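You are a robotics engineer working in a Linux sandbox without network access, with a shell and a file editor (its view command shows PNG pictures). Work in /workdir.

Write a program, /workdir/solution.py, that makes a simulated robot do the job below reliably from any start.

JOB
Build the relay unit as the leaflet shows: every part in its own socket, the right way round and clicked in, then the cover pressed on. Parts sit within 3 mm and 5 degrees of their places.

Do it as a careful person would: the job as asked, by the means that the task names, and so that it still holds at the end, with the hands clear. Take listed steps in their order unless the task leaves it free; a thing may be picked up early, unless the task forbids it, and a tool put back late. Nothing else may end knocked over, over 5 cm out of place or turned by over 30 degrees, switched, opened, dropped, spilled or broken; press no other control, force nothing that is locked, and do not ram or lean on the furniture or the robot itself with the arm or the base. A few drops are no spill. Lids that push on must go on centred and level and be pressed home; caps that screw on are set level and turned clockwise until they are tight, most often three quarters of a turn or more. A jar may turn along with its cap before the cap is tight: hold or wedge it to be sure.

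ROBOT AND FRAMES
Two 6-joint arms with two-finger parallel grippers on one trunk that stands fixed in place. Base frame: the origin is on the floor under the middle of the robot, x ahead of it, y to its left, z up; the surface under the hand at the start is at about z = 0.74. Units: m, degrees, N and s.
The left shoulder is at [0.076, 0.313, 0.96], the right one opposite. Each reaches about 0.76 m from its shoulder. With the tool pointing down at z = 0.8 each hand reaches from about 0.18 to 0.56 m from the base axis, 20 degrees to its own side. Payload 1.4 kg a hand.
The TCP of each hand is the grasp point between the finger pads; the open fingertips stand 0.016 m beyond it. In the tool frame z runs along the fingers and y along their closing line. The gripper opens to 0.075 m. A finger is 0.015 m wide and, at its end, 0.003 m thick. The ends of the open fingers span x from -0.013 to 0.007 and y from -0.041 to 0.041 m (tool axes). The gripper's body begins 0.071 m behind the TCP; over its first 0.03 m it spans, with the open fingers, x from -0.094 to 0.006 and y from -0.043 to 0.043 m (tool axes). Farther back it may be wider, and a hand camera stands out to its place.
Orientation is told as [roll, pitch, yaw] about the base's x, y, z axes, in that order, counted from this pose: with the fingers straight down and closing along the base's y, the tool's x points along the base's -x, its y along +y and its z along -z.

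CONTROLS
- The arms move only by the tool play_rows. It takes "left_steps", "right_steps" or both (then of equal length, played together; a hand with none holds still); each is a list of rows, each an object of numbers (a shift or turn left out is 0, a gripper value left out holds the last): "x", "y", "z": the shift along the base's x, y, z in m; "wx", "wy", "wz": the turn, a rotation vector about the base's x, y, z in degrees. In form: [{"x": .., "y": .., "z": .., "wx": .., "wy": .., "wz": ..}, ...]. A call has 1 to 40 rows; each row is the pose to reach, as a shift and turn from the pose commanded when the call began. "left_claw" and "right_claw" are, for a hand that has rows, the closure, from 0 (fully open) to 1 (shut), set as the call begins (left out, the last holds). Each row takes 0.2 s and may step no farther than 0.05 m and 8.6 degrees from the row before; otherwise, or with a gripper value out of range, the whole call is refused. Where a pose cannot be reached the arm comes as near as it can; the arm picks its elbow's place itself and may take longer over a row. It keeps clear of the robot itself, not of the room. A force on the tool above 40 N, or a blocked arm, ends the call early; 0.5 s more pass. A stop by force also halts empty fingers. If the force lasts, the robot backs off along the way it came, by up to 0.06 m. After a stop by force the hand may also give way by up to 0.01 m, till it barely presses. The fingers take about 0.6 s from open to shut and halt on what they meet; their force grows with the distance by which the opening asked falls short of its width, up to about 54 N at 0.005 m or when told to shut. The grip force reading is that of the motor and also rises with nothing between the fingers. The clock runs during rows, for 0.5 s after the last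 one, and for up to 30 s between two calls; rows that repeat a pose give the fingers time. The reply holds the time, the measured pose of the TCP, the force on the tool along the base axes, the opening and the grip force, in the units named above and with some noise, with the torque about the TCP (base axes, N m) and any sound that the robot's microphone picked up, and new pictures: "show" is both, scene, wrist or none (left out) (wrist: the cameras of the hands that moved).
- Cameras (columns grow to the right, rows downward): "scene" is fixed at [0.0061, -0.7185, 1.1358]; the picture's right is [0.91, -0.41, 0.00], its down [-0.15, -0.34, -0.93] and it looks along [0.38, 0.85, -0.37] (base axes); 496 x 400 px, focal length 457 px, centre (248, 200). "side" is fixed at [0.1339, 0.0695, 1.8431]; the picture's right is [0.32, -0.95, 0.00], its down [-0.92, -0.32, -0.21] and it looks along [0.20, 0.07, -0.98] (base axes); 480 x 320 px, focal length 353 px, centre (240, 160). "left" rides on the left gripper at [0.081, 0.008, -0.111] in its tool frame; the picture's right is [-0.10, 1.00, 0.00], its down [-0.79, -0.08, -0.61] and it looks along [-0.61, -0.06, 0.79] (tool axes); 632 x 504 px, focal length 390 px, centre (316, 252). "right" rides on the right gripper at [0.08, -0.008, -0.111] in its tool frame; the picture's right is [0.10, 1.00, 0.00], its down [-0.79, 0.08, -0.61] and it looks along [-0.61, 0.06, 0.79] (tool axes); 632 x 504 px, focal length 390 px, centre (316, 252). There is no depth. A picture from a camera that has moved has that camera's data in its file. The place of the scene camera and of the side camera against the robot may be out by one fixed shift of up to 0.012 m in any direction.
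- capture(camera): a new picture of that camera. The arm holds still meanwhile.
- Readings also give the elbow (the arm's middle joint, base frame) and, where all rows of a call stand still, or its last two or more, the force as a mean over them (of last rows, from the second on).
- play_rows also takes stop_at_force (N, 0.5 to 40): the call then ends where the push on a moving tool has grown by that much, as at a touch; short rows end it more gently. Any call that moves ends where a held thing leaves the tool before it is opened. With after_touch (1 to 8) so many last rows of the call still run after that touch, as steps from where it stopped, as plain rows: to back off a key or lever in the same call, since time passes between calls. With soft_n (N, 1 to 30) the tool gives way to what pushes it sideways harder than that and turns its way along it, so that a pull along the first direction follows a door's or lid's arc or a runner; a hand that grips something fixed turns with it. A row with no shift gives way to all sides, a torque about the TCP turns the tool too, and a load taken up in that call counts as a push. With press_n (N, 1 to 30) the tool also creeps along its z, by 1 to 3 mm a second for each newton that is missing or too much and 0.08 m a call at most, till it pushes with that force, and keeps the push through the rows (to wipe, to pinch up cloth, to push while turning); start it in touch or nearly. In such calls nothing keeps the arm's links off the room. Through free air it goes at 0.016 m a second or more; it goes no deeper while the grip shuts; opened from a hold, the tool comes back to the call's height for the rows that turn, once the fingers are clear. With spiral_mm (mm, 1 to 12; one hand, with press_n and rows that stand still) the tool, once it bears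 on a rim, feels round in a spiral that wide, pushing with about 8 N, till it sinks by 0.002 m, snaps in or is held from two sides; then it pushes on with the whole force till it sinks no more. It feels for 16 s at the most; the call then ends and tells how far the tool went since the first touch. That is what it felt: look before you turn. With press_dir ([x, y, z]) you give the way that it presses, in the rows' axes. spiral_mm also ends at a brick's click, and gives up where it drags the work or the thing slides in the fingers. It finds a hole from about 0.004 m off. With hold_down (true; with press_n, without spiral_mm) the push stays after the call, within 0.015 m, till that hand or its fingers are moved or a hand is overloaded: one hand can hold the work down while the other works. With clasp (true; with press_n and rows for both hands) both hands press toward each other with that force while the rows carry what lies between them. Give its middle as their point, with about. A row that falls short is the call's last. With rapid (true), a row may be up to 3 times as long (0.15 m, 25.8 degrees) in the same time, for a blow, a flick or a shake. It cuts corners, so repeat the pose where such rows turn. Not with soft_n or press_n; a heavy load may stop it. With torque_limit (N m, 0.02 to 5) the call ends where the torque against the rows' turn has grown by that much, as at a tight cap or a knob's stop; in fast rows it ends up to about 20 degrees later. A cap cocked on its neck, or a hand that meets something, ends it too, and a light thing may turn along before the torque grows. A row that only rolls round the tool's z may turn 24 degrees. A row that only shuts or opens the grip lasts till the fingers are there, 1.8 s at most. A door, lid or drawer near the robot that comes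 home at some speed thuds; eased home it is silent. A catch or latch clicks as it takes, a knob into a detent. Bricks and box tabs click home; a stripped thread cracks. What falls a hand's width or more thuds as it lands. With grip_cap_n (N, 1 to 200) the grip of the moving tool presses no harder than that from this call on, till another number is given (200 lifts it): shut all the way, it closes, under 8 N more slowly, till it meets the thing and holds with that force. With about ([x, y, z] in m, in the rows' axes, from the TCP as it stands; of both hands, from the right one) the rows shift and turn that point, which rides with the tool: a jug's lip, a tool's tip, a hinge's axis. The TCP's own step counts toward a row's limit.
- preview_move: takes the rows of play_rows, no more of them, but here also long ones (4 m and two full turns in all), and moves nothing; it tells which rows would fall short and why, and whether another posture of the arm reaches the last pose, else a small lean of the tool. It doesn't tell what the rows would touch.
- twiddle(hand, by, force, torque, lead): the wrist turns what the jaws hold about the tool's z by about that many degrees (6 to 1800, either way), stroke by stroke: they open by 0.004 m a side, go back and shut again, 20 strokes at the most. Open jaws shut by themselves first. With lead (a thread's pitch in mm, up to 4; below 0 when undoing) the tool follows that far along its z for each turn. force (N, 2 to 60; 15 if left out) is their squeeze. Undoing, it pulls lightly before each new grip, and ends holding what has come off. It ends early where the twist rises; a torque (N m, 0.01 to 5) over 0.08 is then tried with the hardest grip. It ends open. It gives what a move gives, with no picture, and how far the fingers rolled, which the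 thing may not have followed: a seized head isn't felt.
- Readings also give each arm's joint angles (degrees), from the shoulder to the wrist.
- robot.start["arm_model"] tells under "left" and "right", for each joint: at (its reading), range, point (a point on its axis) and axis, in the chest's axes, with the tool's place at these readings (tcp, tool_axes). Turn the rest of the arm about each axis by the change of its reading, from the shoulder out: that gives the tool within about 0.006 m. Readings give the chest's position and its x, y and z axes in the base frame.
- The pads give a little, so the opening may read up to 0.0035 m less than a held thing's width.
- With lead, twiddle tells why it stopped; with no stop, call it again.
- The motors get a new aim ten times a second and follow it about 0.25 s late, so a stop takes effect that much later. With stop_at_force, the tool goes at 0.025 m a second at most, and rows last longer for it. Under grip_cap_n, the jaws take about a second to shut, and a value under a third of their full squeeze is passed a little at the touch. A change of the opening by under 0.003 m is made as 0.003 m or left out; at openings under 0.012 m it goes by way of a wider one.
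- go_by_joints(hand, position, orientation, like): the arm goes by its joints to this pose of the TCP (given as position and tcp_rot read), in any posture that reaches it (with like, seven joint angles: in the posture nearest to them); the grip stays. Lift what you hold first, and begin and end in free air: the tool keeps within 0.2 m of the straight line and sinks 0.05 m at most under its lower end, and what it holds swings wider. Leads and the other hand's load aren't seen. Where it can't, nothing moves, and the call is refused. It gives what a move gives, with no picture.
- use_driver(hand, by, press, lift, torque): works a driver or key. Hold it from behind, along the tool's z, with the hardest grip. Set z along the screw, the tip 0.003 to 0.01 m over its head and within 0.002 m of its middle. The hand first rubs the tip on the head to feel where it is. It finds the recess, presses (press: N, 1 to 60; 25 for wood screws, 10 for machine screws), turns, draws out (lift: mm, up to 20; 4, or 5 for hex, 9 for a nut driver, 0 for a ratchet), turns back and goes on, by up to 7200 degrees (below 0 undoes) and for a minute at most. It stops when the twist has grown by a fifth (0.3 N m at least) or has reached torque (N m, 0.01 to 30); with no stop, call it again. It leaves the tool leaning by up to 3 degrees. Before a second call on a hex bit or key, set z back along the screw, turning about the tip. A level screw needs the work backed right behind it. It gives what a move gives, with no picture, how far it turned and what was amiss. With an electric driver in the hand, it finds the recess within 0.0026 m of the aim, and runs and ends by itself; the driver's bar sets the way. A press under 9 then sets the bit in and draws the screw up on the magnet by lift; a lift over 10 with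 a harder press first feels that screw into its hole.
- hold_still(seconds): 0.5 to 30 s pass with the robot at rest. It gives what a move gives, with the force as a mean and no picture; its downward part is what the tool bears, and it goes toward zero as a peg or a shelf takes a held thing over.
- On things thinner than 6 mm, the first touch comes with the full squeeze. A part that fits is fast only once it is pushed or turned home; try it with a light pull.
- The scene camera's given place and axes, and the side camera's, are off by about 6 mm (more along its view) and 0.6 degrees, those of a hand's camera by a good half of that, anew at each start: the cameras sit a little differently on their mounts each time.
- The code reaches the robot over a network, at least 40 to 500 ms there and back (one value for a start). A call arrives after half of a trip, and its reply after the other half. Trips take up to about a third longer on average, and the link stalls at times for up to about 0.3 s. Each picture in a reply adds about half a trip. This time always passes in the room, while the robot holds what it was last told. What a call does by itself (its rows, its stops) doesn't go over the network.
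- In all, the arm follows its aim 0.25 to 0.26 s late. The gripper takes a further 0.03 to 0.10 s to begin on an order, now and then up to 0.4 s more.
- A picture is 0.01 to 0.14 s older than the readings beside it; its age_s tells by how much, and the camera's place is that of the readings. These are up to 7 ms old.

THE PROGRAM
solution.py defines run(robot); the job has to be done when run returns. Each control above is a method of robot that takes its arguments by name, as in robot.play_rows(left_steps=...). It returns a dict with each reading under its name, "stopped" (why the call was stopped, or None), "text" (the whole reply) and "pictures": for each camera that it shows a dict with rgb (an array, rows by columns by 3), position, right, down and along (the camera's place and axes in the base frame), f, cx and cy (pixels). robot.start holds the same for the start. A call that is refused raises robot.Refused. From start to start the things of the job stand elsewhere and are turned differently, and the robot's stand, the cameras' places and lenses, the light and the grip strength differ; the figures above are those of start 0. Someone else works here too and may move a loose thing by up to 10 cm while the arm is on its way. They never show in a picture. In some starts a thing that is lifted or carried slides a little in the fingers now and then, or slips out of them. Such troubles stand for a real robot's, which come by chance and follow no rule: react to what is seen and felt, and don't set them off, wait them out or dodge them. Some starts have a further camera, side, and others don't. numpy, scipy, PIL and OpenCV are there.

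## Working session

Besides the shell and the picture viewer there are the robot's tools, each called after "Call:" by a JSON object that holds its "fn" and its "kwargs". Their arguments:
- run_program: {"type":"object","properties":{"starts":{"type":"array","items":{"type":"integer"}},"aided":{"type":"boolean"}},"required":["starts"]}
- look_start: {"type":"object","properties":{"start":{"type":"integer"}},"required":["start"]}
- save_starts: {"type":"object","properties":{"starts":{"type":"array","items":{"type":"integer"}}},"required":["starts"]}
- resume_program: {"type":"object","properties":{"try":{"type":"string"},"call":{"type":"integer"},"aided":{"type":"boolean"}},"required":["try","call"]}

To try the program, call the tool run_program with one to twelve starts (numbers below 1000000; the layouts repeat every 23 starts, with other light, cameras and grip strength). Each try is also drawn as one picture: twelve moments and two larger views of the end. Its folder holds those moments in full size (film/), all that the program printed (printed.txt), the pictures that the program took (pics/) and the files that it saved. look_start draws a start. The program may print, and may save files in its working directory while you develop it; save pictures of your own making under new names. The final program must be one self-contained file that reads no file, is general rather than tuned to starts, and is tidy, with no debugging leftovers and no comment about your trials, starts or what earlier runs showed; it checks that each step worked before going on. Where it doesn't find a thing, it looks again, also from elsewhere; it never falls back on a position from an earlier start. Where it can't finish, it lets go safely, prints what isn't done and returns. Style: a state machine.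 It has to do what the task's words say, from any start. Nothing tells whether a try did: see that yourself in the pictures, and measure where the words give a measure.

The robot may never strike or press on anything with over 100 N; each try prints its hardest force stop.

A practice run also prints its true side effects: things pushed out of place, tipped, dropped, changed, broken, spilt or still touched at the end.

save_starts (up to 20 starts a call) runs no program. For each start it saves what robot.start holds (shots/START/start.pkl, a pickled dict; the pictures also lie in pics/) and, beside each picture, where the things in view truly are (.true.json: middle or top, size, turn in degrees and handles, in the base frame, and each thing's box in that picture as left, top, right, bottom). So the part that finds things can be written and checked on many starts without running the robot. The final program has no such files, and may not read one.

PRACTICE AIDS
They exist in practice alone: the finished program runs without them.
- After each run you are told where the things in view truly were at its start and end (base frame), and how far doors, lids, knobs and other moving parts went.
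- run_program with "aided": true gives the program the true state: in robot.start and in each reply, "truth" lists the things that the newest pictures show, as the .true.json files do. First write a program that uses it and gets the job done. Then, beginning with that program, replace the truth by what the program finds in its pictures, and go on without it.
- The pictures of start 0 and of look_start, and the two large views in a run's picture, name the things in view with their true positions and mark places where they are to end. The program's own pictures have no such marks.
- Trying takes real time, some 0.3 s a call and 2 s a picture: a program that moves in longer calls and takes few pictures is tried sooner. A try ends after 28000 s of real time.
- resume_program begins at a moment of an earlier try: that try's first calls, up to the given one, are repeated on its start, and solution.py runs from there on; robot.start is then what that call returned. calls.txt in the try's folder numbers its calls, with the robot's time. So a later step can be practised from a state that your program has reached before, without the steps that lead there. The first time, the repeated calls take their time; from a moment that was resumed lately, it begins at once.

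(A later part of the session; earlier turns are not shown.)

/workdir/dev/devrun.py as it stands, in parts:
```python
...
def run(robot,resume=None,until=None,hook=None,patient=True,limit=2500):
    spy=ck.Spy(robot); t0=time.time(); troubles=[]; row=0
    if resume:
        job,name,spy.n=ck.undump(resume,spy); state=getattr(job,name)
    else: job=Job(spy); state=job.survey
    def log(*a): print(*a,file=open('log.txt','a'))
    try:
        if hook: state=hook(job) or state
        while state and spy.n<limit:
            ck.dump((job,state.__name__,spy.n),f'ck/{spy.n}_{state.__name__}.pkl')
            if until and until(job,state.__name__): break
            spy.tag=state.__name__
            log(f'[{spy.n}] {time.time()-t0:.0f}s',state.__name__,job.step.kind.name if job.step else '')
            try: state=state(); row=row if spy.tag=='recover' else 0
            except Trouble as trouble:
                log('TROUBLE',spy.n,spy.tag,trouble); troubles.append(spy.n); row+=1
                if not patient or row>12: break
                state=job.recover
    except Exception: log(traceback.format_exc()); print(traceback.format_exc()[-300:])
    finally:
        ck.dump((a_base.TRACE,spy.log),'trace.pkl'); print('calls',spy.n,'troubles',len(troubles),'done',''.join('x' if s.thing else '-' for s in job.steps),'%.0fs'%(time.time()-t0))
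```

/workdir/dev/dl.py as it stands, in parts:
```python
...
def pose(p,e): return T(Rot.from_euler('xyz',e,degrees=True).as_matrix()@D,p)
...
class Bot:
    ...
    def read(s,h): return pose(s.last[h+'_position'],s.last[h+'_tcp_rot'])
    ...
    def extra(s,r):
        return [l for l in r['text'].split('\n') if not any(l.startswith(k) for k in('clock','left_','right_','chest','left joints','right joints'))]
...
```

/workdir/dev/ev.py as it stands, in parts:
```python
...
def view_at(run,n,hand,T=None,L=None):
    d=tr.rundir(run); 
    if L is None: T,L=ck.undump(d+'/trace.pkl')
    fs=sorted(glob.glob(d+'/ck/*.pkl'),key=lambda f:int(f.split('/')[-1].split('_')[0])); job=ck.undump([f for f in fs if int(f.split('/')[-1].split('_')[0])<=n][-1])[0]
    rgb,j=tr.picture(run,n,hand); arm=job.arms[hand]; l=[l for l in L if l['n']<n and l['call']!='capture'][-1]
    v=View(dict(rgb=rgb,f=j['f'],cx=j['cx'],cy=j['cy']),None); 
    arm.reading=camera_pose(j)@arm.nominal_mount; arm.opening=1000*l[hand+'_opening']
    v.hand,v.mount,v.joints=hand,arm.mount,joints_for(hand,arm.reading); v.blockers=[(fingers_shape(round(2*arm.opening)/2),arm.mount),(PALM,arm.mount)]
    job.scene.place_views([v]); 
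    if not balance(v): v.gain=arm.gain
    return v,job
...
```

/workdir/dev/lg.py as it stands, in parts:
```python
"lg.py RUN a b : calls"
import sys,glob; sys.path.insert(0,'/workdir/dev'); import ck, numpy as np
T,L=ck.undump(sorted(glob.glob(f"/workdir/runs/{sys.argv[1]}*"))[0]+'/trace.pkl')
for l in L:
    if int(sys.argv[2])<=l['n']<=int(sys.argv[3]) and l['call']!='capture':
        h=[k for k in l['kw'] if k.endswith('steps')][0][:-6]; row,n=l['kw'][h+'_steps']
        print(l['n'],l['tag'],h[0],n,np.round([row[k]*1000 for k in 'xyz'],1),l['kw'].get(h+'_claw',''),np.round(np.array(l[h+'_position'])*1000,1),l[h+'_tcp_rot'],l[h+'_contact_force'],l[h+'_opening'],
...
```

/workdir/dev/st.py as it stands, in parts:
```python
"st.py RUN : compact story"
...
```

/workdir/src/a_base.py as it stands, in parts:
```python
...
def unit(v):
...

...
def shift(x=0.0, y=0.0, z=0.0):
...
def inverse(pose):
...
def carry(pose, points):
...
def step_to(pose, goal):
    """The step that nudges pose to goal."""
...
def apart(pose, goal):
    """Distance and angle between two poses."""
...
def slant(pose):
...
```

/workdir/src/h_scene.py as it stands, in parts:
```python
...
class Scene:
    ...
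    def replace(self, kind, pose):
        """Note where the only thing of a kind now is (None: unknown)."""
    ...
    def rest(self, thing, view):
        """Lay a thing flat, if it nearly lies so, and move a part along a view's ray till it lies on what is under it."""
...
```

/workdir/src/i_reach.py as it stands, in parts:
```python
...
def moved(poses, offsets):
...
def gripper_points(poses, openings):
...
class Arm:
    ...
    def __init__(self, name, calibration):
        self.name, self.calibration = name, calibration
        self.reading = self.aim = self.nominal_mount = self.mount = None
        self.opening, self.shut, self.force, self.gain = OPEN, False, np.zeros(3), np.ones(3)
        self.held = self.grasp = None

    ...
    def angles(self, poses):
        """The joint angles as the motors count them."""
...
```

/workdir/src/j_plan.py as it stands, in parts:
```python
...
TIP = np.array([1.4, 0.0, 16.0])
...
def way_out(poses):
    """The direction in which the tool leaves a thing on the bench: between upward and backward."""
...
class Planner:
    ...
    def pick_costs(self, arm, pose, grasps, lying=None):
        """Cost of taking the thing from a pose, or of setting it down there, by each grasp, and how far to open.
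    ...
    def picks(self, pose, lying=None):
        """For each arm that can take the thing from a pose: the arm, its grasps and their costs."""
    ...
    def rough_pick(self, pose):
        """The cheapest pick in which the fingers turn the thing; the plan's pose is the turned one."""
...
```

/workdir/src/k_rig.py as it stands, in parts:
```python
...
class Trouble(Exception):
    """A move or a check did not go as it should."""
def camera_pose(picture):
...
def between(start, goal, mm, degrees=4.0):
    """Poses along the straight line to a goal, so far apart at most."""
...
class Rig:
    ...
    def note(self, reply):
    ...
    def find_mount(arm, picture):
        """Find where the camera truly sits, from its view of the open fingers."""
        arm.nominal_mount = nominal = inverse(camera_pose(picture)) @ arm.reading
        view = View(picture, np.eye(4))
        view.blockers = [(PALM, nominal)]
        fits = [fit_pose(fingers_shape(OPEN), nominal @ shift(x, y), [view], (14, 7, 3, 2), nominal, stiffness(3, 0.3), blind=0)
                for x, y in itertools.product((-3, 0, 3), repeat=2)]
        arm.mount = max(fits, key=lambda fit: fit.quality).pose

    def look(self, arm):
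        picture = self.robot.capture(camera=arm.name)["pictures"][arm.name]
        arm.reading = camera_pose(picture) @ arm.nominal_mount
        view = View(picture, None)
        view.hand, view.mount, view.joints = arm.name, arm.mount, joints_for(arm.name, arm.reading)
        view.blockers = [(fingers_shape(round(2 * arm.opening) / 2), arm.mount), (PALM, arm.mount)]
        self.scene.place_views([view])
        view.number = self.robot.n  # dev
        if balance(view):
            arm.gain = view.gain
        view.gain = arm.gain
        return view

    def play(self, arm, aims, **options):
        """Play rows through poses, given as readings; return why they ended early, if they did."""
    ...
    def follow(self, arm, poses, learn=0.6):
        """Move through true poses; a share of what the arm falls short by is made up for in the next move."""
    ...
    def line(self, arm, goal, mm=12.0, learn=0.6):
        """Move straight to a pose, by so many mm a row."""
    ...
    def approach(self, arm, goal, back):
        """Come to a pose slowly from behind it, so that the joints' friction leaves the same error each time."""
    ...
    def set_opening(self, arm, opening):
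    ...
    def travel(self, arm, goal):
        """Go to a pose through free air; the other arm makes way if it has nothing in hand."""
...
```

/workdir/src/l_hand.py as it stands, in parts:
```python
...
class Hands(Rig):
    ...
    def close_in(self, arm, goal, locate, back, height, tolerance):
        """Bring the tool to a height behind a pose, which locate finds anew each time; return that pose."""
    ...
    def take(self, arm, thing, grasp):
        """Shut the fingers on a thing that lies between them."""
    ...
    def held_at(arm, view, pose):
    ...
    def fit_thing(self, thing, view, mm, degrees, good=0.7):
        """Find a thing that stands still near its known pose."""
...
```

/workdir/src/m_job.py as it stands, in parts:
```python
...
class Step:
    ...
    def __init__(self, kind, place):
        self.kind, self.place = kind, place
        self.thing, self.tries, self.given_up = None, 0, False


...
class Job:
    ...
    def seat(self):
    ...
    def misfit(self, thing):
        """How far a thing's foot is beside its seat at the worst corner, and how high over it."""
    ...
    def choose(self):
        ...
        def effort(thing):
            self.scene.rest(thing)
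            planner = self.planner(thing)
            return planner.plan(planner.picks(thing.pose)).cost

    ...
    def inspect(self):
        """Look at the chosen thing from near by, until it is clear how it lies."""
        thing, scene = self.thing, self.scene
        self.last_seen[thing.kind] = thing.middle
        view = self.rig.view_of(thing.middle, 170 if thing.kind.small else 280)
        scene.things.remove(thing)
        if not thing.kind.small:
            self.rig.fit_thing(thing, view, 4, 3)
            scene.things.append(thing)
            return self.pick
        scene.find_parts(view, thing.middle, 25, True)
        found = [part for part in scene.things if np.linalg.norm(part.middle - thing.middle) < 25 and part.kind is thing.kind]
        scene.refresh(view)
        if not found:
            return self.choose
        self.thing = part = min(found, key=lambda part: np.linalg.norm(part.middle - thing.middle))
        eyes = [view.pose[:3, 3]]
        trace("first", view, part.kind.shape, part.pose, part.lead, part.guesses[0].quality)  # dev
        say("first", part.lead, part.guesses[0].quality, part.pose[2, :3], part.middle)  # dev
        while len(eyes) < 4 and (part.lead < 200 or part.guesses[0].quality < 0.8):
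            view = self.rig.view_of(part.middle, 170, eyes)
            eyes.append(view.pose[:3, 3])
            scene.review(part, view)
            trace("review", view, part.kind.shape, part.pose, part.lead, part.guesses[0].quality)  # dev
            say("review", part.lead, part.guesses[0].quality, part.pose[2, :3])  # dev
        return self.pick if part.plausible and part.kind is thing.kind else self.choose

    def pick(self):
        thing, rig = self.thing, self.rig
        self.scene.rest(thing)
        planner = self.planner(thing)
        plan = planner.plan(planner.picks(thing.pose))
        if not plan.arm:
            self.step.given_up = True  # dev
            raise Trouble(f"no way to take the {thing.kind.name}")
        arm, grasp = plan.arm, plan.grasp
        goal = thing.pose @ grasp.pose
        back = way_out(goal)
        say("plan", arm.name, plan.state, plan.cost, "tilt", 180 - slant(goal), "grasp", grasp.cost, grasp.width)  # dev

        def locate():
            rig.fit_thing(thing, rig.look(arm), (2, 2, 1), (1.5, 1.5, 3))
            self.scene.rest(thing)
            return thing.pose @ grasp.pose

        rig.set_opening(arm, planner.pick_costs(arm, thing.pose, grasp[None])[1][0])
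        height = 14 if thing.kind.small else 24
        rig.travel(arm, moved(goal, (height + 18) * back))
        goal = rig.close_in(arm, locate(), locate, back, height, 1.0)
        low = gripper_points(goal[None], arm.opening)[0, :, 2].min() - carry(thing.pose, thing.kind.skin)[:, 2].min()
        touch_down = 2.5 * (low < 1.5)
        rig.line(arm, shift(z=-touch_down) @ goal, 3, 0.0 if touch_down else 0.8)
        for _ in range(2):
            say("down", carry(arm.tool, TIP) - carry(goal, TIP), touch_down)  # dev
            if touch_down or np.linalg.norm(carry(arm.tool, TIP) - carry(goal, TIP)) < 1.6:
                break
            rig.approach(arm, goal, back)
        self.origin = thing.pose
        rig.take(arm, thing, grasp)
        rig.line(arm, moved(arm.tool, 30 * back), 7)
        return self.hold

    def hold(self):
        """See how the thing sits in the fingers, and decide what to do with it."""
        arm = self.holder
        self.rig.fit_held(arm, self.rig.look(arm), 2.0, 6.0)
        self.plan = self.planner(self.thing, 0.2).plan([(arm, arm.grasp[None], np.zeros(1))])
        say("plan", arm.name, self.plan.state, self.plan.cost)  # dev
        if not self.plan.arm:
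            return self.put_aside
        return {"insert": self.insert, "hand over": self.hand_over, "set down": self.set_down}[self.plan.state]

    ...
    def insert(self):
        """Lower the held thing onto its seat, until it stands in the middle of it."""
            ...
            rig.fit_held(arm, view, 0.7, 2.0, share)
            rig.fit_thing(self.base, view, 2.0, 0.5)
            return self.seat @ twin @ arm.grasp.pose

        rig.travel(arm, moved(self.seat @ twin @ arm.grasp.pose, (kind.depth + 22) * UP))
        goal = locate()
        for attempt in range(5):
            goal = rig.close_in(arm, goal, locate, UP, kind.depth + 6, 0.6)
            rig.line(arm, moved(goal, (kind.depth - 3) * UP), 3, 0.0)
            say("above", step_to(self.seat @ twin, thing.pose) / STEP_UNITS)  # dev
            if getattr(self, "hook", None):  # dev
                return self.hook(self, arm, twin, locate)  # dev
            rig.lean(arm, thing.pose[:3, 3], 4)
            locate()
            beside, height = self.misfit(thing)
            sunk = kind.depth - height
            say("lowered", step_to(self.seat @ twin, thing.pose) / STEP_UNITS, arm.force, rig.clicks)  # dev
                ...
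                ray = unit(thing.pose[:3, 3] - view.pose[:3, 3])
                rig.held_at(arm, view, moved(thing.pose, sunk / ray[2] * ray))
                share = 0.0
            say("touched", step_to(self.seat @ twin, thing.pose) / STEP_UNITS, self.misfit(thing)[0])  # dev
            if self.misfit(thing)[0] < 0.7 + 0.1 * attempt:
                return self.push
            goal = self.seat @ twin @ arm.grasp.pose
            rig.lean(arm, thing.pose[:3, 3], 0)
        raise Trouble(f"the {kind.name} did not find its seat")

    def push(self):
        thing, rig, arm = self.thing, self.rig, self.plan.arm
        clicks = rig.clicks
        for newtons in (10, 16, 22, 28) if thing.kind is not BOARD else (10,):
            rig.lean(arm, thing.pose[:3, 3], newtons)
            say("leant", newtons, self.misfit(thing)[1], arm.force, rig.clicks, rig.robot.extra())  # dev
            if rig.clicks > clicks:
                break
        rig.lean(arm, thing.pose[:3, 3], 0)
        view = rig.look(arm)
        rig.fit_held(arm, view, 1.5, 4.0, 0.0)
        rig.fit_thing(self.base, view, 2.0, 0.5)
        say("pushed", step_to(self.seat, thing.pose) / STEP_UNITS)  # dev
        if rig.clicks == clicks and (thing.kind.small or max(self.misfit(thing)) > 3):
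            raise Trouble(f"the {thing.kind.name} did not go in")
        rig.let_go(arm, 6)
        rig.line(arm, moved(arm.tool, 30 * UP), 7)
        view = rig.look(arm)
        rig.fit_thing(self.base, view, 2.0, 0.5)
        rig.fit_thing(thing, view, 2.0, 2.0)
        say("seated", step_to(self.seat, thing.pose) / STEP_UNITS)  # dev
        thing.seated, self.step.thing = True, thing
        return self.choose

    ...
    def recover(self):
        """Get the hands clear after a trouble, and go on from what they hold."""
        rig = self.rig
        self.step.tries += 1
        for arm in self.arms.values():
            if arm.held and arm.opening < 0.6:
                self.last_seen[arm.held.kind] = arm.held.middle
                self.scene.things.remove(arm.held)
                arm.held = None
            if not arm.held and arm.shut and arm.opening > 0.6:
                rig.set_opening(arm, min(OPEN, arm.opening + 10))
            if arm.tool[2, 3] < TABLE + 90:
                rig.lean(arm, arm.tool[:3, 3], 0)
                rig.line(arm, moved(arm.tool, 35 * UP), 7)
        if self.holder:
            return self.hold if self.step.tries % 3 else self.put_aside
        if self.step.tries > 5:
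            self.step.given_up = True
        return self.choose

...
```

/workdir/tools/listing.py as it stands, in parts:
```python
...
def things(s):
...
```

```bash
cd /workdir; python - <<'E'
s=open('src/k_rig.py').read()
s=s.replace("        arm.reading = camera_pose(picture) @ arm.nominal_mount\n","")
s=s.replace("arm.nominal_mount = nominal = inverse","nominal = inverse")
open('src/k_rig.py','w').write(s)
s=open('src/i_reach.py').read()
s=s.replace("self.aim = self.nominal_mount = self.mount","self.aim = self.mount")
open('src/i_reach.py','w').write(s)
s=open('dev/ev.py').read()
s=s.replace("arm.reading=camera_pose(j)@arm.nominal_mount; arm.opening=1000*l[hand+'_opening']","job.rig.note(l)")
open('dev/ev.py','w').write(s)

s=open('src/m_job.py').read()
s=s.replace('''            self.scene.rest(thing)
            planner = self.planner(thing)
            return planner''','''            planner = self.planner(thing)
            return planner''')
s=s.replace('''            self.rig.fit_thing(thing, view, 4, 3)
            scene.things.append(thing)''','''            self.rig.fit_thing(thing, view, 4, 3)
            scene.rest(thing, view)
            scene.things.append(thing)''')
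a=s.index('    def pick(self)'); b=s.index('    def hold(self)')
s=s[:a]+'''    def pick(self):
        thing, rig, planner = self.thing, self.rig, self.planner(self.thing)
        plan, twist, lying = planner.plan(planner.picks(thing.pose)), np.eye(4), None
        if thing.kind.small and plan.cost > 12:
            rough = planner.rough_pick(thing.pose)
            if rough.cost + 10 < plan.cost:
                plan, twist, lying = rough, inverse(thing.pose) @ rough.pose, thing.pose
        if not plan.arm:
            return self.drag
        arm, grasp = plan.arm, plan.grasp
        goal = thing.pose @ twist @ grasp.pose
        back = way_out(goal)
        say("plan", arm.name, plan.state, plan.cost, "tilt", 180 - slant(goal), "grasp", grasp.cost, grasp.width, apart(twist, np.eye(4))[1])  # dev

        def locate():
            view = rig.look(arm)
            rig.fit_thing(thing, view, (2, 2, 1), (1.5, 1.5, 3))
            self.scene.rest(thing, view)
            return thing.pose @ twist @ grasp.pose

        rig.set_opening(arm, planner.pick_costs(arm, thing.pose @ twist, grasp[None], lying)[1][0])
        height = 14 if thing.kind.small else 24
        rig.travel(arm, moved(goal, (height + 16) * back))
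        goal = rig.close_in(arm, locate(), locate, back, height, 1.0)
        low = gripper_points(goal[None], arm.opening)[0, :, 2].min() - carry(thing.pose, thing.kind.skin)[:, 2].min()
        touch_down = 2.5 * (low < 1.5)
        rig.line(arm, shift(z=-touch_down) @ goal, 3, 0.0 if touch_down else 0.8)
        for _ in range(2):
            say("down", carry(arm.tool, TIP) - carry(goal, TIP), touch_down)  # dev
            if touch_down or np.linalg.norm(carry(arm.tool, TIP) - carry(goal, TIP)) < 1.6:
                break
            rig.approach(arm, goal, back)
        self.origin = thing.pose = thing.pose @ twist
        rig.take(arm, thing, grasp)
        rig.line(arm, moved(arm.tool, 30 * back), 7)
        return self.hold

    def drag(self):
        """Pull a part that can't be taken where it lies to a better place, under the shut fingertips."""
        thing, rig = self.thing, self.rig
        plan = self.planner(thing).drag(thing.pose) if thing.kind.small else None
        if plan is None:
            raise Trouble(f"there is no way to take the {thing.kind.name}")
        arm, goal, pull = plan
        grip = inverse(thing.pose) @ goal
        say("drag", arm.name, "tilt", 180 - slant(goal), pull, arm.angles(goal))  # dev

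        def locate():
            view = rig.look(arm)
            rig.fit_thing(thing, view, (2, 2, 1), (1.5, 1.5, 3))
            self.scene.rest(thing, view)
            return moved(goal, (thing.pose @ grip)[:3, 3] - goal[:3, 3])

        rig.set_opening(arm, 0)
        rig.travel(arm, moved(goal, 25 * UP - 0.3 * pull))
        start = locate()
        for _ in range(2):
            rig.line(arm, moved(start, 8 * UP), 4, 0.8)
        start = moved(start, -12 * UP)
        rig.follow(arm, between(arm.tool, start, 4) + between(start, moved(start, pull), 8), 0.0)
        say("dragged", arm.force, carry(arm.tool, TIP) - carry(goal, TIP))  # dev
        thing.pose = moved(thing.pose, (carry(arm.tool, TIP) - carry(goal, TIP)) * (1, 1, 0))
        rig.line(arm, moved(arm.tool, 35 * UP), 7)
        self.step.drags += 1
        return self.inspect

'''+s[b:]
s=s.replace("self.thing, self.tries, self.given_up = None, 0, False","self.thing, self.tries, self.drags, self.given_up = None, 0, 0, False")
open('src/m_job.py','w').write(s)
E
cat > solution.py <<'E'
import sys; sys.path.insert(0,'/workdir/dev')
import devrun,time
from m_job import *
def trial(job,arm,twin,locate):
    rig=job.rig; kind=job.thing.kind
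    rig.line(arm,moved(arm.tool,10*UP),4)
    for off in ((0,0),(2,0),(-2,0),(0,2),(0,-2),(2.5,2.5),(-2.5,2.5)):
        o=job.seat[:3,:2]@off
        goal=rig.close_in(arm,moved(locate(),o),lambda:moved(locate(),o),UP,kind.depth+6,0.8)
        rig.line(arm,moved(goal,(kind.depth-1)*UP),3,0.0); a=(step_to(job.seat@twin,job.thing.pose))[:3]
        t=time.time(); c=rig.robot.last['clock']; rig.play(arm,[arm.aim]*2,press_n=9,spiral_mm=4,press_dir=[0,0,-1]); r=rig.robot.last
        say('TRY',off,a,'->',step_to(job.seat@twin,job.thing.pose)[:3],arm.force,'%.1fs %.0fs'%(r['clock']-c,time.time()-t),rig.robot.extra(),r['stopped'])
        if rig.clicks>job.c0: break
        arm.aim=arm.reading; rig.play(arm,[arm.aim]*2); say('TRY   still',step_to(job.seat@twin,job.thing.pose)[:3],arm.force)
        rig.line(arm,moved(arm.tool,18*UP),4)
def hook(job): job.hook=trial; job.c0=job.rig.clicks
def run(robot):
    import ck; ck.dump=lambda *a:None
    devrun.run(robot,resume='/workdir/runs/023_start12/ck/506_insert.pkl',hook=hook,patient=False)
E
```

```text
(no output)
```

Call:
{"fn": "resume_program", "kwargs": {"try": "023_start12", "call": 506, "aided": true}}

```text
start 12: the program ran to its end; ended at 1058 s after 19 calls; force stops 0; side effects: ru fuse3 is still touched; picture: runs/024_start12/film.png
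truly, at the start (base frame, m): relay board middle [0.247, 0.501, 0.768], turned 117.0 degrees; orange relay middle [0.518, 0.605, 0.746], turned 86.0 degrees; red fuse middle [0.545, -0.283, 0.742], turned -104.0 degrees; terminal block middle [0.411, -0.287, 0.747], turned -76.0 degrees; blue relay middle [0.557, 0.413, 0.754], turned -34.0 degrees; yellow fuse middle [0.325, -0.264, 0.742], turned -80.0 degrees; terminal block middle [0.616, -0.145, 0.747], turned 139.0 degrees; blue relay middle [0.317, 0.255, 0.746], turned 168.0 degrees; blue fuse middle [0.508, -0.034, 0.75], turned -106.0 degrees; terminal block middle [0.232, -0.153, 0.747], turned -6.0 degrees; orange relay middle [0.465, 0.556, 0.746], turned 42.0 degrees; green fuse middle [0.303, 0.124, 0.742], turned 65.0 degrees; terminal block middle [0.456, 0.018, 0.747], turned 168.0 degrees; radio module middle [0.433, 0.47, 0.756], turned 157.0 degrees; heat sink middle [0.619, 0.459, 0.75], turned 49.0 degrees; clear cover middle [0.325, -0.126, 0.763], turned -87.0 degrees
truly, at the end (base frame, m): relay board middle [0.433, 0.15, 0.775], turned -90.0 degrees; orange relay middle [0.433, 0.078, 0.781], turned -90.0 degrees; red fuse middle [0.545, -0.283, 0.742], turned -104.0 degrees; terminal block middle [0.411, -0.287, 0.747], turned -76.0 degrees; blue relay middle [0.433, 0.109, 0.781], turned -90.0 degrees; yellow fuse middle [0.325, -0.264, 0.742], turned -80.0 degrees; terminal block middle [0.616, -0.145, 0.747], turned 139.0 degrees; blue relay middle [0.433, 0.191, 0.781], turned -90.0 degrees; blue fuse middle [0.508, -0.034, 0.75], turned -106.0 degrees; terminal block middle [0.232, -0.153, 0.747], turned -6.0 degrees; orange relay middle [0.433, 0.222, 0.781], turned -90.0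 degrees; green fuse middle [0.471, 0.079, 0.775], turned 90.0 degrees; terminal block middle [0.456, 0.018, 0.747], turned 168.0 degrees; radio module middle [0.433, 0.47, 0.756], turned 157.0 degrees; heat sink middle [0.619, 0.459, 0.75], turned 49.0 degrees; clear cover middle [0.325, -0.126, 0.763], turned -87.0 degrees
calls 525 troubles 0 done xxxxx----------- 22s
```

```bash
cd /workdir; grep -h "TRY\|TROUBLE" runs/024*/log.txt | cut -c1-330
```

```text
    TRY (0, 0) [-0.   0.3  6.9] -> [ 1.1 -1.   2.1] [-0.3 -0.2  0.1] 12.1s 6s ['the left tool went since the first touch: [-0.0016, 0.0007, -0.0005]', 'heard: snap', 'stopped in row 2 (left hand): it sank and bears again, or is held from two sides; the commanded pose is now the measured one'] stopped in row 2 (left hand): it san
```

```bash
cd /workdir; sed -i 's/for off in .*/for off in ((2,2),(-2,-2),(2,0),(-2,0),(0,2.5),(0,-2.5),(2.5,-2.5)):/; s/press_n=9/press_n=3/; s/rig.robot.extra(),r\[.stopped.\])/[x[-60:] if i==0 else x[:90] for i,x in enumerate(rig.robot.extra())])/; s#resume=.*_insert.pkl.,#resume="/workdir/runs/023_start12/ck/%d_insert.pkl"%min((281,506,563),key=lambda n:abs({281:571,506:1030,563:1145}[n]-robot.start["clock"])),#' solution.py; grep -n "^281 \|^506 \|^563 " runs/023_start12/calls.txt
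```

```text
281:281 562.5 s capture
506:506 1012.6 s capture
563:563 1124.2 s capture
```

Call:
{"fn": "resume_program", "kwargs": {"try": "023_start12", "call": 506, "aided": true}}

```text
start 12: the program ran to its end; ended at 1252 s after 85 calls; force stops 0; side effects: ru fuse3 is still touched; picture: runs/025_start12/film.png
truly, at the start (base frame, m): relay board middle [0.247, 0.501, 0.768], turned 117.0 degrees; orange relay middle [0.518, 0.605, 0.746], turned 86.0 degrees; red fuse middle [0.545, -0.283, 0.742], turned -104.0 degrees; terminal block middle [0.411, -0.287, 0.747], turned -76.0 degrees; blue relay middle [0.557, 0.413, 0.754], turned -34.0 degrees; yellow fuse middle [0.325, -0.264, 0.742], turned -80.0 degrees; terminal block middle [0.616, -0.145, 0.747], turned 139.0 degrees; blue relay middle [0.317, 0.255, 0.746], turned 168.0 degrees; blue fuse middle [0.508, -0.034, 0.75], turned -106.0 degrees; terminal block middle [0.232, -0.153, 0.747], turned -6.0 degrees; orange relay middle [0.465, 0.556, 0.746], turned 42.0 degrees; green fuse middle [0.303, 0.124, 0.742], turned 65.0 degrees; terminal block middle [0.456, 0.018, 0.747], turned 168.0 degrees; radio module middle [0.433, 0.47, 0.756], turned 157.0 degrees; heat sink middle [0.619, 0.459, 0.75], turned 49.0 degrees; clear cover middle [0.325, -0.126, 0.763], turned -87.0 degrees
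truly, at the end (base frame, m): relay board middle [0.432, 0.149, 0.775], turned -90.0 degrees; orange relay middle [0.432, 0.077, 0.78], turned -90.0 degrees; red fuse middle [0.545, -0.283, 0.742], turned -104.0 degrees; terminal block middle [0.411, -0.287, 0.747], turned -76.0 degrees; blue relay middle [0.432, 0.108, 0.78], turned -90.0 degrees; yellow fuse middle [0.325, -0.264, 0.742], turned -80.0 degrees; terminal block middle [0.616, -0.145, 0.747], turned 139.0 degrees; blue relay middle [0.433, 0.19, 0.781], turned -90.0 degrees; blue fuse middle [0.508, -0.034, 0.75], turned -106.0 degrees; terminal block middle [0.232, -0.153, 0.747], turned -6.0 degrees; orange relay middle [0.433, 0.221, 0.78], turned -90.0 degrees; green fuse middle [0.456, 0.082, 0.78], turned 89.0 degrees; terminal block middle [0.456, 0.018, 0.747], turned 168.0 degrees; radio module middle [0.433, 0.47, 0.756], turned 157.0 degrees; heat sink middle [0.619, 0.459, 0.75], turned 49.0 degrees; clear cover middle [0.325, -0.126, 0.763], turned -87.0 degrees
calls 591 troubles 0 done xxxxx----------- 112s
```

Call:
{"fn": "resume_program", "kwargs": {"try": "023_start12", "call": 563, "aided": true}}

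```text
start 12: the program ran to its end; ended at 1400 s after 95 calls; force stops 0; side effects: ru terminal0 is still touched; picture: runs/026_start12/film.png
truly, at the start (base frame, m): relay board middle [0.247, 0.501, 0.768], turned 117.0 degrees; orange relay middle [0.518, 0.605, 0.746], turned 86.0 degrees; red fuse middle [0.545, -0.283, 0.742], turned -104.0 degrees; terminal block middle [0.411, -0.287, 0.747], turned -76.0 degrees; blue relay middle [0.557, 0.413, 0.754], turned -34.0 degrees; yellow fuse middle [0.325, -0.264, 0.742], turned -80.0 degrees; terminal block middle [0.616, -0.145, 0.747], turned 139.0 degrees; blue relay middle [0.317, 0.255, 0.746], turned 168.0 degrees; blue fuse middle [0.508, -0.034, 0.75], turned -106.0 degrees; terminal block middle [0.232, -0.153, 0.747], turned -6.0 degrees; orange relay middle [0.465, 0.556, 0.746], turned 42.0 degrees; green fuse middle [0.303, 0.124, 0.742], turned 65.0 degrees; terminal block middle [0.456, 0.018, 0.747], turned 168.0 degrees; radio module middle [0.433, 0.47, 0.756], turned 157.0 degrees; heat sink middle [0.619, 0.459, 0.75], turned 49.0 degrees; clear cover middle [0.325, -0.126, 0.763], turned -87.0 degrees
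truly, at the end (base frame, m): relay board middle [0.432, 0.151, 0.775], turned -90.0 degrees; orange relay middle [0.432, 0.079, 0.78], turned -90.0 degrees; red fuse middle [0.545, -0.283, 0.742], turned -104.0 degrees; terminal block middle [0.376, 0.231, 0.78], turned -90.0 degrees; blue relay middle [0.432, 0.11, 0.78], turned -90.0 degrees; yellow fuse middle [0.325, -0.264, 0.742], turned -80.0 degrees; terminal block middle [0.616, -0.145, 0.747], turned 139.0 degrees; blue relay middle [0.432, 0.192, 0.781], turned -90.0 degrees; blue fuse middle [0.508, -0.034, 0.75], turned -106.0 degrees; terminal block middle [0.232, -0.153, 0.747], turned -6.0 degrees; orange relay middle [0.432, 0.223, 0.78], turned -90.0 degrees; green fuse middle [0.471, 0.079, 0.775], turned 90.0 degrees; terminal block middle [0.456, 0.018, 0.747], turned 168.0 degrees; radio module middle [0.433, 0.47, 0.756], turned 157.0 degrees; heat sink middle [0.619, 0.459, 0.75], turned 49.0 degrees; clear cover middle [0.325, -0.126, 0.763], turned -87.0 degrees
calls 658 troubles 0 done xxxxx---x------- 135s
```

```bash
cd /workdir; grep -h "TRY\|TROUBLE" runs/02[56]*/log.txt | cut -c1-290
```

```text
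    TRY (2, 2) [-2.5 -3.2  7.6] -> [-2.3 -6.9  1.1] [0.3 0.  1.1] 10.3s 6s ['t tool went since the first touch: [0.0037, 0.0001, -0.0069]', 'stopped in row 2 (left hand): it sank and bears again, or is held from two sides; the comm']
    TRY   still [-2.3 -6.9  1. ] [0.6 0.7 0.7]
    TRY (-2, -2) [1.5 2.2 6.4] -> [1.5 0.8 5.9] [ 0.8 -1.   6.8] 17.7s 9s ['he left tool went since the first touch: [-0.0002, 0.0, 0.0]']
    TRY   still [1.5 0.9 5.9] [ 0.5 -0.7  6.5]
    TRY (2, 0) [-2.2 -0.6  6.8] -> [ 0.1 -1.5  1.5] [-3.   1.2  7.2] 18.5s 9s ['eft tool went since the first touch: [-0.0003, 0.0, -0.0001]']
    TRY   still [ 0.1 -1.5  1.5] [-2.4  3.   6.8]
    TRY (-2, 0) [ 0.3 -0.5  3.9] -> [-0.7 -1.4  0.7] [-1.3 -0.1  6.2] 17.9s 8s ['eft tool went since the first touch: [-0.0001, 0.0, -0.0003]']
    TRY   still [-0.7 -1.4  0.7] [0.1 1.  5.6]
    TRY (0, 2.5) [-0.3 -3.1  6.7] -> [-3.9 -5.2  0.2] [ 0.7  0.6 -0.1] 6.6s 3s [' tool went since the first touch: [0.0027, -0.0014, -0.0068]', 'stopped in row 2 (left hand): it sank and bears again, or is held from two sides; the comm']
    TRY   still [-3.8 -5.2 -0. ] [ 0.2 -0.3  0.4]
    TRY (0, -2.5) [-0.7  2.2  6.3] -> [-3.5 -0.8  0.8] [4.2 0.5 6.7] 17.8s 8s [' tool went since the first touch: [0.0037, -0.0016, -0.0048]']
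    TRY   still [-3.5 -1.   0.7] [1.2 0.8 7.5]
    TRY (2.5, -2.5) [-2.8  1.7  6.6] -> [-3.2  0.6  4.6] [-1.3  0.2  5.6] 17.7s 9s [' tool went since the first touch: [-0.0004, 0.0002, -0.0006]']
    TRY   still [-3.2  0.5  4.7] [-0.3  0.5  6.3]
    TRY (2, 2) [1.9 2.  6.4] -> [1.4 3.6 3.5] [4.  0.2 6.5] 17.8s 9s [' tool went since the first touch: [-0.0004, 0.0001, -0.0004]']
    TRY   still [1.3 3.5 3.5] [ 0.5 -1.4  6. ]
    TRY (-2, -2) [-1.8 -2.5  5.7] -> [-2.3  1.  -2.4] [-4.1 -1.1  5.8] 18.1s 10s ['ft tool went since the first touch: [0.002, 0.0014, -0.0003]']
    TRY   still [-2.3  1.2 -2.3] [-2.4 -1.2  6.3]
    TRY (2, 0) [ 1.6 -0.3  6.1] -> [0.3 0.7 1.8] [-2.7 -1.1  4.7] 17.8s 10s ['ft tool went since the first touch: [0.0007, 0.0028, -0.001]']
    TRY   still [0.3 0.6 1.7] [-2.5 -1.8  6.1]
    TRY (-2, 0) [-1.1 -0.1  6.4] -> [-2.9  0.3 -2.6] [-0.8  0.3  6. ] 18.7s 10s ['t tool went since the first touch: [0.0014, 0.0029, -0.0005]']
    TRY   still [-3.   0.4 -2.6] [-4.3 -1.2  7.7]
    TRY (0, 2.5) [-0.3  1.8  5.6] -> [0.6 2.9 2.1] [ 0.2 -1.   6.4] 17.8s 8s ['eft tool went since the first touch: [-0.0006, 0.0, -0.0002]']
    TRY   still [0.5 2.8 2.1] [ 0.9 -0.1  6.1]
    TRY (0, -2.5) [ 0.8 -3.4  5.8] -> [ 1.2 -1.2  1.4] [ 0.8 -0.9  6.4] 17.8s 9s [' tool went since the first touch: [-0.0005, 0.0004, -0.0009]']
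    TRY   still [ 1.1 -1.2  1.4] [ 0.8 -1.1  5.8]
    TRY (2.5, -2.5) [ 2.8 -2.9  5. ] -> [ 2.2 -0.8  1.4] [-0.7 -0.4  4.9] 17.8s 8s [' tool went since the first touch: [-0.0004, 0.0004, -0.0007]']
    TRY   still [ 2.1 -0.8  1.4] [ 0.1 -0.6  7. ]
```

```bash
cd /workdir; sed -n '/^\[84\]/,/^\[200\]/p' runs/023_start6/log.txt | grep -v "thing nest\|held" | cut -c1-110 | awk '/close in/{c++; if(c%6!=0) next} {print}' | head -30; python dev/lg.py 023_start6 112 116 | cut -c1-300; grep -h -A1 "^\[.*push board" runs/023*/log.txt | grep leant; grep -h -B3 "^\[.*choose board" runs/023*/log.txt | grep "seated"
```

```text
[84] 115s inspect board
    thing board 0.85 [ 0.3  1.4 -0.9 -0.6  0.2  0.3]
[86] 117s pick board
    plan left insert 6.43 tilt 30.00 grasp 1.15 23.90
    thing board 0.81 [-0.9  0.4  0.4  0.1 -0.2 -0.3]
    thing board 0.79 [ 0.5 -0.7  0.2  0.1 -0.2  0.1]
    thing board 0.80 [ 0.1  0.3 -0.1  0.1 -0.2 -0. ]
    thing board 0.79 [ 0.2 -0.6  0.2  0.1 -0.1  0.1]
    down [ 0.3 -0.3 -0.7] 0.00
    gripped 23.40 of 23.90 off [-0.7  0.1  0.4  0.1 -0.1  0.1]
[98] 125s hold board
    plan left insert 4.37
[99] 125s insert board
    close in 15.00 [-0.7 -2.4  1.5] 2.54 0.62
    above [0.1 0.2 8.9 0.1 0.2 0.1]
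    lowered [-3.8 -0.5  7.3  0.3  0.5  0.2] [ 1.6 -0.6  3.4] 0
    touched [-3.8 -0.5  7.3  0.3  0.5  0.2] 4.00
    above [-0.5 -1.   8.5  0.1 -0.2  0. ]
    lowered [-3.6 -1.3  7.9 -0.3  0.3  0.1] [ 1.8 -0.7  3.5] 0
    touched [-3.6 -1.3  7.9 -0.3  0.3  0.1] 3.74
    close in 15.00 [ 0.4 -1.5  0.6] 1.58 0.11
    above [-0.4 -1.1  8.2 -0.   0.3  0. ]
    lowered [-3.4 -0.3  6.8 -0.   0.8  0.2] [1.6 0.  3.8] 0
    touched [-3.4 -0.3  6.8 -0.   0.8  0.2] 3.60
    close in 15.00 [-0.6 -2.1  0.7] 2.13 0.97
    above [ 0.2  0.6  8.3 -0.1  0.2  0. ]
    lowered [-2.7  0.6  7.1 -0.5  0.7  0.2] [-0.5 -0.2  3.8] 0
    touched [-2.7  0.6  7.1 -0.5  0.7  0.2] 2.88
    close in 15.00 [-0.6 -0.9 -0.1] 1.12 0.35
    above [ 0.2 -0.1  8.7  0.   0.  -0. ]
112 insert l 5 [ -8.8  10.8 -20.5]  [478.3 -30.7 795.1] [-0.9, 31.5, 85.3] [1.6, -0.6, 3.4] 0.0234 [] 
114 insert l 5 [ 8.4 -7.4 21.5]  [478.6 -30.6 796.3] [-0.8, 32.0, 85.3] [2.1, 0.0, 0.1] 0.0234 [] 
115 insert l 8 [ 0.7 -3.5  7.7]  [478.5 -32.9 801.7] [-0.7, 31.9, 85.1] [-0.2, 0.6, 0.0] 0.0234 [] 
    leant 10 -0.66 [ 3.9 -1.4 10.2] 0 []
    leant 10 -0.04 [-0.6 -0.7  9.4] 0 []
    leant 10 -1.18 [-2.7  2.4  8.5] 0 []
    leant 10 -1.75 [ 3.3 -1.9  8.4] 0 []
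    seated [-0.2 -0.  -0.2 -1.2  0.  -0. ]
    seated [ 0.3 -0.2 -0.3 -0.2  0.1  0.1]
    seated [ 0.2  0.1 -0.1 -1.1 -0.  -0. ]
    seated [ 0.1  0.2  0.  -0.7 -0.  -0.1]
```

```bash
cd /workdir; python - <<'E'
s=open('src/m_job.py').read()
a=s.index('            rig.line(arm, moved(goal, (kind.depth - 3) * UP), 3, 0.0)'); b=s.index('        raise Trouble(f"the {kind.name} did not find its seat")')
s=s[:a]+'''            rig.line(arm, moved(goal, -2 * UP), 3, 0.0)
            locate()
            beside, height = self.misfit(thing)
            sunk = kind.depth - height
            say("lowered", step_to(self.seat @ twin, thing.pose) / STEP_UNITS, arm.force, rig.clicks)  # dev
            if sunk > 3.5 and beside < 2.2:
                return self.push
            if kind.small and sunk <= 3.5:
                ray = unit(thing.pose[:3, 3] - view.pose[:3, 3])
                rig.held_at(arm, view, moved(thing.pose, max(sunk - 0.4, -3) / ray[2] * ray))
                share = 0.0
            say("touched", step_to(self.seat @ twin, thing.pose) / STEP_UNITS, self.misfit(thing)[0])  # dev
            if self.misfit(thing)[0] < 0.9 + 0.15 * attempt:
                return self.push
            goal = self.seat @ twin @ arm.grasp.pose
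'''+s[b:]
s=s.replace("(10, 16, 22, 28) if thing.kind is not BOARD else (10,)","(9, 17, 23, 29) if thing.kind is not BOARD else (9,)")
s=s.replace('''        self.step.tries += 1
''','''        if self.step is None:  # dev
            return None  # dev
        self.step.tries += 1
''')
open('src/m_job.py','w').write(s)
s=open('dev/devrun.py').read()
s=s.replace("row=row if spy.tag=='recover' else 0","row=row if spy.n==n0 or spy.tag=='recover' else 0").replace("spy.tag=state.__name__\n","spy.tag=state.__name__; n0=spy.n\n").replace("if not patient or row>12: break","if not patient or row>8 or len(troubles)>40: break")
open('dev/devrun.py','w').write(s)
E
cat > solution.py <<'E'
import sys; sys.path.insert(0,'/workdir/dev')
import devrun
def run(robot): devrun.run(robot,limit=1500)
E
cp solution.py dev/normal.py
```

```text
(no output)
```

Call:
{"fn": "run_program", "kwargs": {"starts": [0,1,7], "aided": true}}

```text
start 0: the program ran to its end; ended at 3055 s after 1503 calls; force stops 0; side effects: none; picture: runs/027_start0/film.png
truly, at the start (base frame, m): relay board middle [0.284, 0.487, 0.769], turned -57.0 degrees; orange relay middle [0.719, 0.421, 0.746], turned 136.0 degrees; red fuse middle [0.258, -0.068, 0.742], turned -7.0 degrees; terminal block middle [0.257, 0.076, 0.747], turned 67.0 degrees; blue relay middle [0.503, 0.389, 0.754], turned -98.0 degrees; yellow fuse middle [0.579, 0.057, 0.742], turned -33.0 degrees; terminal block middle [0.313, 0.081, 0.747], turned -20.0 degrees; blue relay middle [0.485, 0.277, 0.754], turned 90.0 degrees; blue fuse middle [0.499, -0.274, 0.742], turned 88.0 degrees; terminal block middle [0.649, -0.132, 0.747], turned -105.0 degrees; orange relay middle [0.578, 0.421, 0.751], turned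 -9.0 degrees; green fuse middle [0.598, -0.219, 0.742], turned -145.0 degrees; terminal block middle [0.445, -0.116, 0.755], turned -105.0 degrees; radio module middle [0.581, 0.207, 0.748], turned 94.0 degrees; heat sink middle [0.566, 0.563, 0.75], turned 51.0 degrees; clear cover middle [0.326, -0.225, 0.763], turned 92.0 degrees
truly, at the end (base frame, m): relay board middle [0.433, 0.151, 0.775], turned -90.0 degrees; orange relay middle [0.433, 0.079, 0.78], turned -90.0 degrees; red fuse middle [0.472, 0.223, 0.775], turned 89.0 degrees; terminal block middle [0.257, 0.076, 0.747], turned 67.0 degrees; blue relay middle [0.433, 0.192, 0.78], turned -90.0 degrees; yellow fuse middle [0.552, 0.024, 0.742], turned -71.0 degrees; terminal block middle [0.313, 0.081, 0.747], turned -20.0 degrees; blue relay middle [0.433, 0.11, 0.78], turned -90.0 degrees; blue fuse middle [0.499, -0.274, 0.742], turned 88.0 degrees; terminal block middle [0.729, -0.472, 0.747], turned -86.0 degrees; orange relay middle [0.433, 0.223, 0.78], turned -90.0 degrees; terminal block middle [0.316, -0.073, 0.748], turned 93.0 degrees; radio module middle [0.533, 0.17, 0.748], turned 89.0 degrees; heat sink middle [0.566, 0.563, 0.75], turned 51.0 degrees; clear cover middle [0.26, -0.335, 0.763], turned 110.0 degrees; board rest middle [0.325, 0.445, 0.748], turned -85.0 degrees
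calls 1503 troubles 11 done xxxxxx---------- 1596s

start 1: the program ran to its end; ended at 1803 s after 1210 calls; force stops 1, the hardest at 40 N; side effects: none; picture: runs/027_start1/film.png
truly, at the start (base frame, m): relay board middle [0.343, 0.224, 0.769], turned -97.0 degrees; orange relay middle [0.404, 0.448, 0.746], turned 36.0 degrees; red fuse middle [0.582, -0.049, 0.742], turned -61.0 degrees; terminal block middle [0.577, -0.273, 0.748], turned -138.0 degrees; blue relay middle [0.498, 0.286, 0.763], turned -94.0 degrees; yellow fuse middle [0.489, -0.355, 0.75], turned -113.0 degrees; terminal block middle [0.433, -0.249, 0.755], turned -74.0 degrees; blue relay middle [0.536, 0.236, 0.754], turned 93.0 degrees; blue fuse middle [0.476, -0.154, 0.747], turned 52.0 degrees; terminal block middle [0.329, -0.071, 0.748], turned 83.0 degrees; orange relay middle [0.501, 0.334, 0.763], turned -94.0 degrees; green fuse middle [0.572, 0.055, 0.742], turned -80.0 degrees; terminal block middle [0.573, -0.317, 0.747], turned -44.0 degrees; radio module middle [0.57, 0.32, 0.756], turned 79.0 degrees; heat sink middle [0.57, 0.156, 0.75], turned 109.0 degrees; clear cover middle [0.304, -0.269, 0.763], turned -115.0 degrees
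truly, at the end (base frame, m): relay board middle [0.433, 0.0, 0.775], turned -90.0 degrees; orange relay middle [0.433, -0.072, 0.78], turned -90.0 degrees; red fuse middle [0.472, 0.072, 0.775], turned 90.0 degrees; terminal block middle [0.391, 0.072, 0.775], turned -89.0 degrees; blue relay middle [0.433, 0.041, 0.78], turned -90.0 degrees; yellow fuse middle [0.472, 0.041, 0.775], turned 90.0 degrees; terminal block middle [0.391, -0.041, 0.775], turned -90.0 degrees; blue relay middle [0.433, -0.041, 0.78], turned -90.0 degrees; blue fuse middle [0.472, -0.041, 0.775], turned 90.0 degrees; terminal block middle [0.391, 0.041, 0.775], turned -90.0 degrees; orange relay middle [0.433, 0.072, 0.78], turned -90.0 degrees; green fuse middle [0.472, -0.072, 0.775], turned 90.0 degrees; terminal block middle [0.391, -0.072, 0.775], turned -90.0 degrees; radio module middle [0.472, 0.0, 0.773], turned -90.0 degrees; heat sink middle [0.392, 0.0, 0.775], turned 90.0 degrees; clear cover middle [0.433, 0.0, 0.787], turned -90.0 degrees
Not done: nothing
calls 1210 troubles 10 done xxxxxxxxxxxxxxxx 1111s

start 7: the program ran to its end; ended at 2507 s after 1462 calls; force stops 0; side effects: ru relay3 is still touched; picture: runs/027_start7/film.png
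truly, at the start (base frame, m): relay board middle [0.418, 0.469, 0.766], turned -81.0 degrees; orange relay middle [0.637, 0.463, 0.754], turned 126.0 degrees; red fuse middle [0.429, 0.104, 0.742], turned -70.0 degrees; terminal block middle [0.394, -0.061, 0.747], turned -88.0 degrees; blue relay middle [0.57, 0.341, 0.763], turned -90.0 degrees; yellow fuse middle [0.632, 0.041, 0.742], turned 111.0 degrees; terminal block middle [0.342, -0.081, 0.747], turned 46.0 degrees; blue relay middle [0.559, 0.256, 0.754], turned -90.0 degrees; blue fuse middle [0.795, -0.233, 0.742], turned -108.0 degrees; terminal block middle [0.408, -0.008, 0.747], turned 115.0 degrees; orange relay middle [0.753, 0.395, 0.746], turned 65.0 degrees; green fuse middle [0.704, -0.09, 0.742], turned -140.0 degrees; terminal block middle [0.701, 0.083, 0.747], turned 60.0 degrees; radio module middle [0.662, 0.527, 0.748], turned 53.0 degrees; heat sink middle [0.347, 0.139, 0.75], turned -84.0 degrees; clear cover middle [0.414, -0.262, 0.763], turned 81.0 degrees
truly, at the end (base frame, m): relay board middle [0.534, 0.101, 0.775], turned -90.0 degrees; orange relay middle [0.534, 0.173, 0.78], turned -91.0 degrees; red fuse middle [0.429, 0.104, 0.742], turned -70.0 degrees; terminal block middle [0.394, -0.061, 0.747], turned -88.0 degrees; blue relay middle [0.534, 0.142, 0.78], turned -91.0 degrees; yellow fuse middle [0.632, 0.041, 0.742], turned 111.0 degrees; terminal block middle [0.342, -0.081, 0.747], turned 46.0 degrees; blue relay middle [0.534, 0.06, 0.78], turned -91.0 degrees; blue fuse middle [0.795, -0.233, 0.742], turned -108.0 degrees; terminal block middle [0.408, -0.008, 0.747], turned 115.0 degrees; orange relay middle [0.349, 0.05, 0.824], turned -30.0 degrees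; green fuse middle [0.704, -0.09, 0.742], turned -140.0 degrees; terminal block middle [0.701, 0.083, 0.747], turned 60.0 degrees; radio module middle [0.662, 0.527, 0.748], turned 53.0 degrees; heat sink middle [0.347, 0.139, 0.75], turned -84.0 degrees; clear cover middle [0.414, -0.262, 0.763], turned 81.0 degrees
calls 1462 troubles 41 done xxxx------------ 1268s
```

```bash
cd /workdir; python dev/st.py 027 420
```

```text
027_start0 
 board: insp32 pick34 inse43 push57 
 orange relay: insp63 pick65 set_76 insp82 pick88 hand101 inse118 push126 
 blue relay: insp133 pick137 set_147 insp153 pick156 hand169 inse189 push197 insp205 pick207 hand221 inse241 push258 
 orange relay: insp265 pick271 hand284 inse313 push333 
 red fuse: insp341 pick346 hand362 inse388 push394 
 yellow fuse: insp401 sear403 insp420 !right arm was stopped: stopped in row 24 (ri! insp427 !right arm was stopped: stopped in row 3 (rig! insp428 sear431 insp433 pick437 drag437 !there is no way to take ~! insp439 pick441 !~ is not where it was! insp446 pick450 !~ is not where it was! insp455 pick459 !~ is not where it was! 
 blue fuse: insp464 sear467 !no ~ is in sight! sear602 !right arm was stopped: stopped in row 3 (rig! sear640 insp642 insp651 insp660 insp669 insp678 insp686 sear688 insp690 sear692 insp694 insp703 insp712 insp720 insp729 insp738 sear740 insp742 insp751 sear753 insp755 insp764 insp773 insp782 insp784 insp793 insp802 insp811 insp820 insp830 insp839 insp848 insp856 insp866 insp875 pick884 !~ is not where it was! insp88
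027_start1 
 board: insp32 pick34 inse45 push53 
 orange relay: insp59 pick61 inse72 push80 
 blue relay: insp87 pick89 inse105 push113 insp120 pick122 !~ is not where it was! insp129 insp131 pick133 hand144 inse164 push177 
 orange relay: insp184 pick187 hand198 inse221 push236 
 red fuse: insp243 pick248 set_259 insp265 pick270 hand282 inse302 push316 
 yellow fuse: insp323 pick328 hand341 inse363 push377 
 blue fuse: insp384 pick389 drag389 insp396 pick403 drag403 insp410 pick414 drag414 !right arm was stopped: stopped in row 13 (ri! insp422 pick426 drag426 insp434 pick438 drag438 insp446 pick450 hand461 inse492 push536 
 green fuse: insp543 pick546 !fingers did not close on ~! insp555 pick560 hand571 inse597 push613 
 terminal block: insp620 pick624 hand636 inse658 push670 insp677 pick683 hand695 inse720 push735 insp742 pick745 hand754 inse774 push786 insp793 pick796 set_809 insp815 pick820 hand831 inse863 push871 
 heat sink: insp878 pick881 inse892 !board is not where it was! put_914 sear918 insp921 pick923 inse934 push942 
 radio module: insp949 pick952 inse963 !board is not where it was! put_1052 sear1056 insp1059 pick1061 inse1072 push1104 
 cover: insp1111 pick1113 inse1124 !~ did not find its seat! inse1173 push1201 
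 : fini1208
027_start7 
 board: insp32 pick34 inse45 push57 
 orange relay: insp63 pick67 set_82 insp88 pick93 hand102 inse125 push135 
 blue relay: insp142 pick144 inse159 push173 insp180 pick182 hand193 inse213 !~ did not find its seat! inse274 push294 !~ did not go in! inse303 !~ did not find its seat! put_357 sear361 insp363 pick369 hand386 inse411 push425 
 orange relay: insp433 pick438 drag438 insp445 insp447 pick453 drag453 insp460 insp463 pick468 drag468 insp475 sear478 insp480 pick485 drag485 insp492 insp494 pick500 drag500 insp508 insp510 pick513 drag513 insp520 sear522 insp525 pick528 drag528 insp536 pick541 drag541 insp549 pick552 drag552 insp560 pick563 drag563 insp571 pick574 drag574 insp582 pick585 drag585 insp593 pick596 drag596 insp604 pick609 drag609 insp6
```

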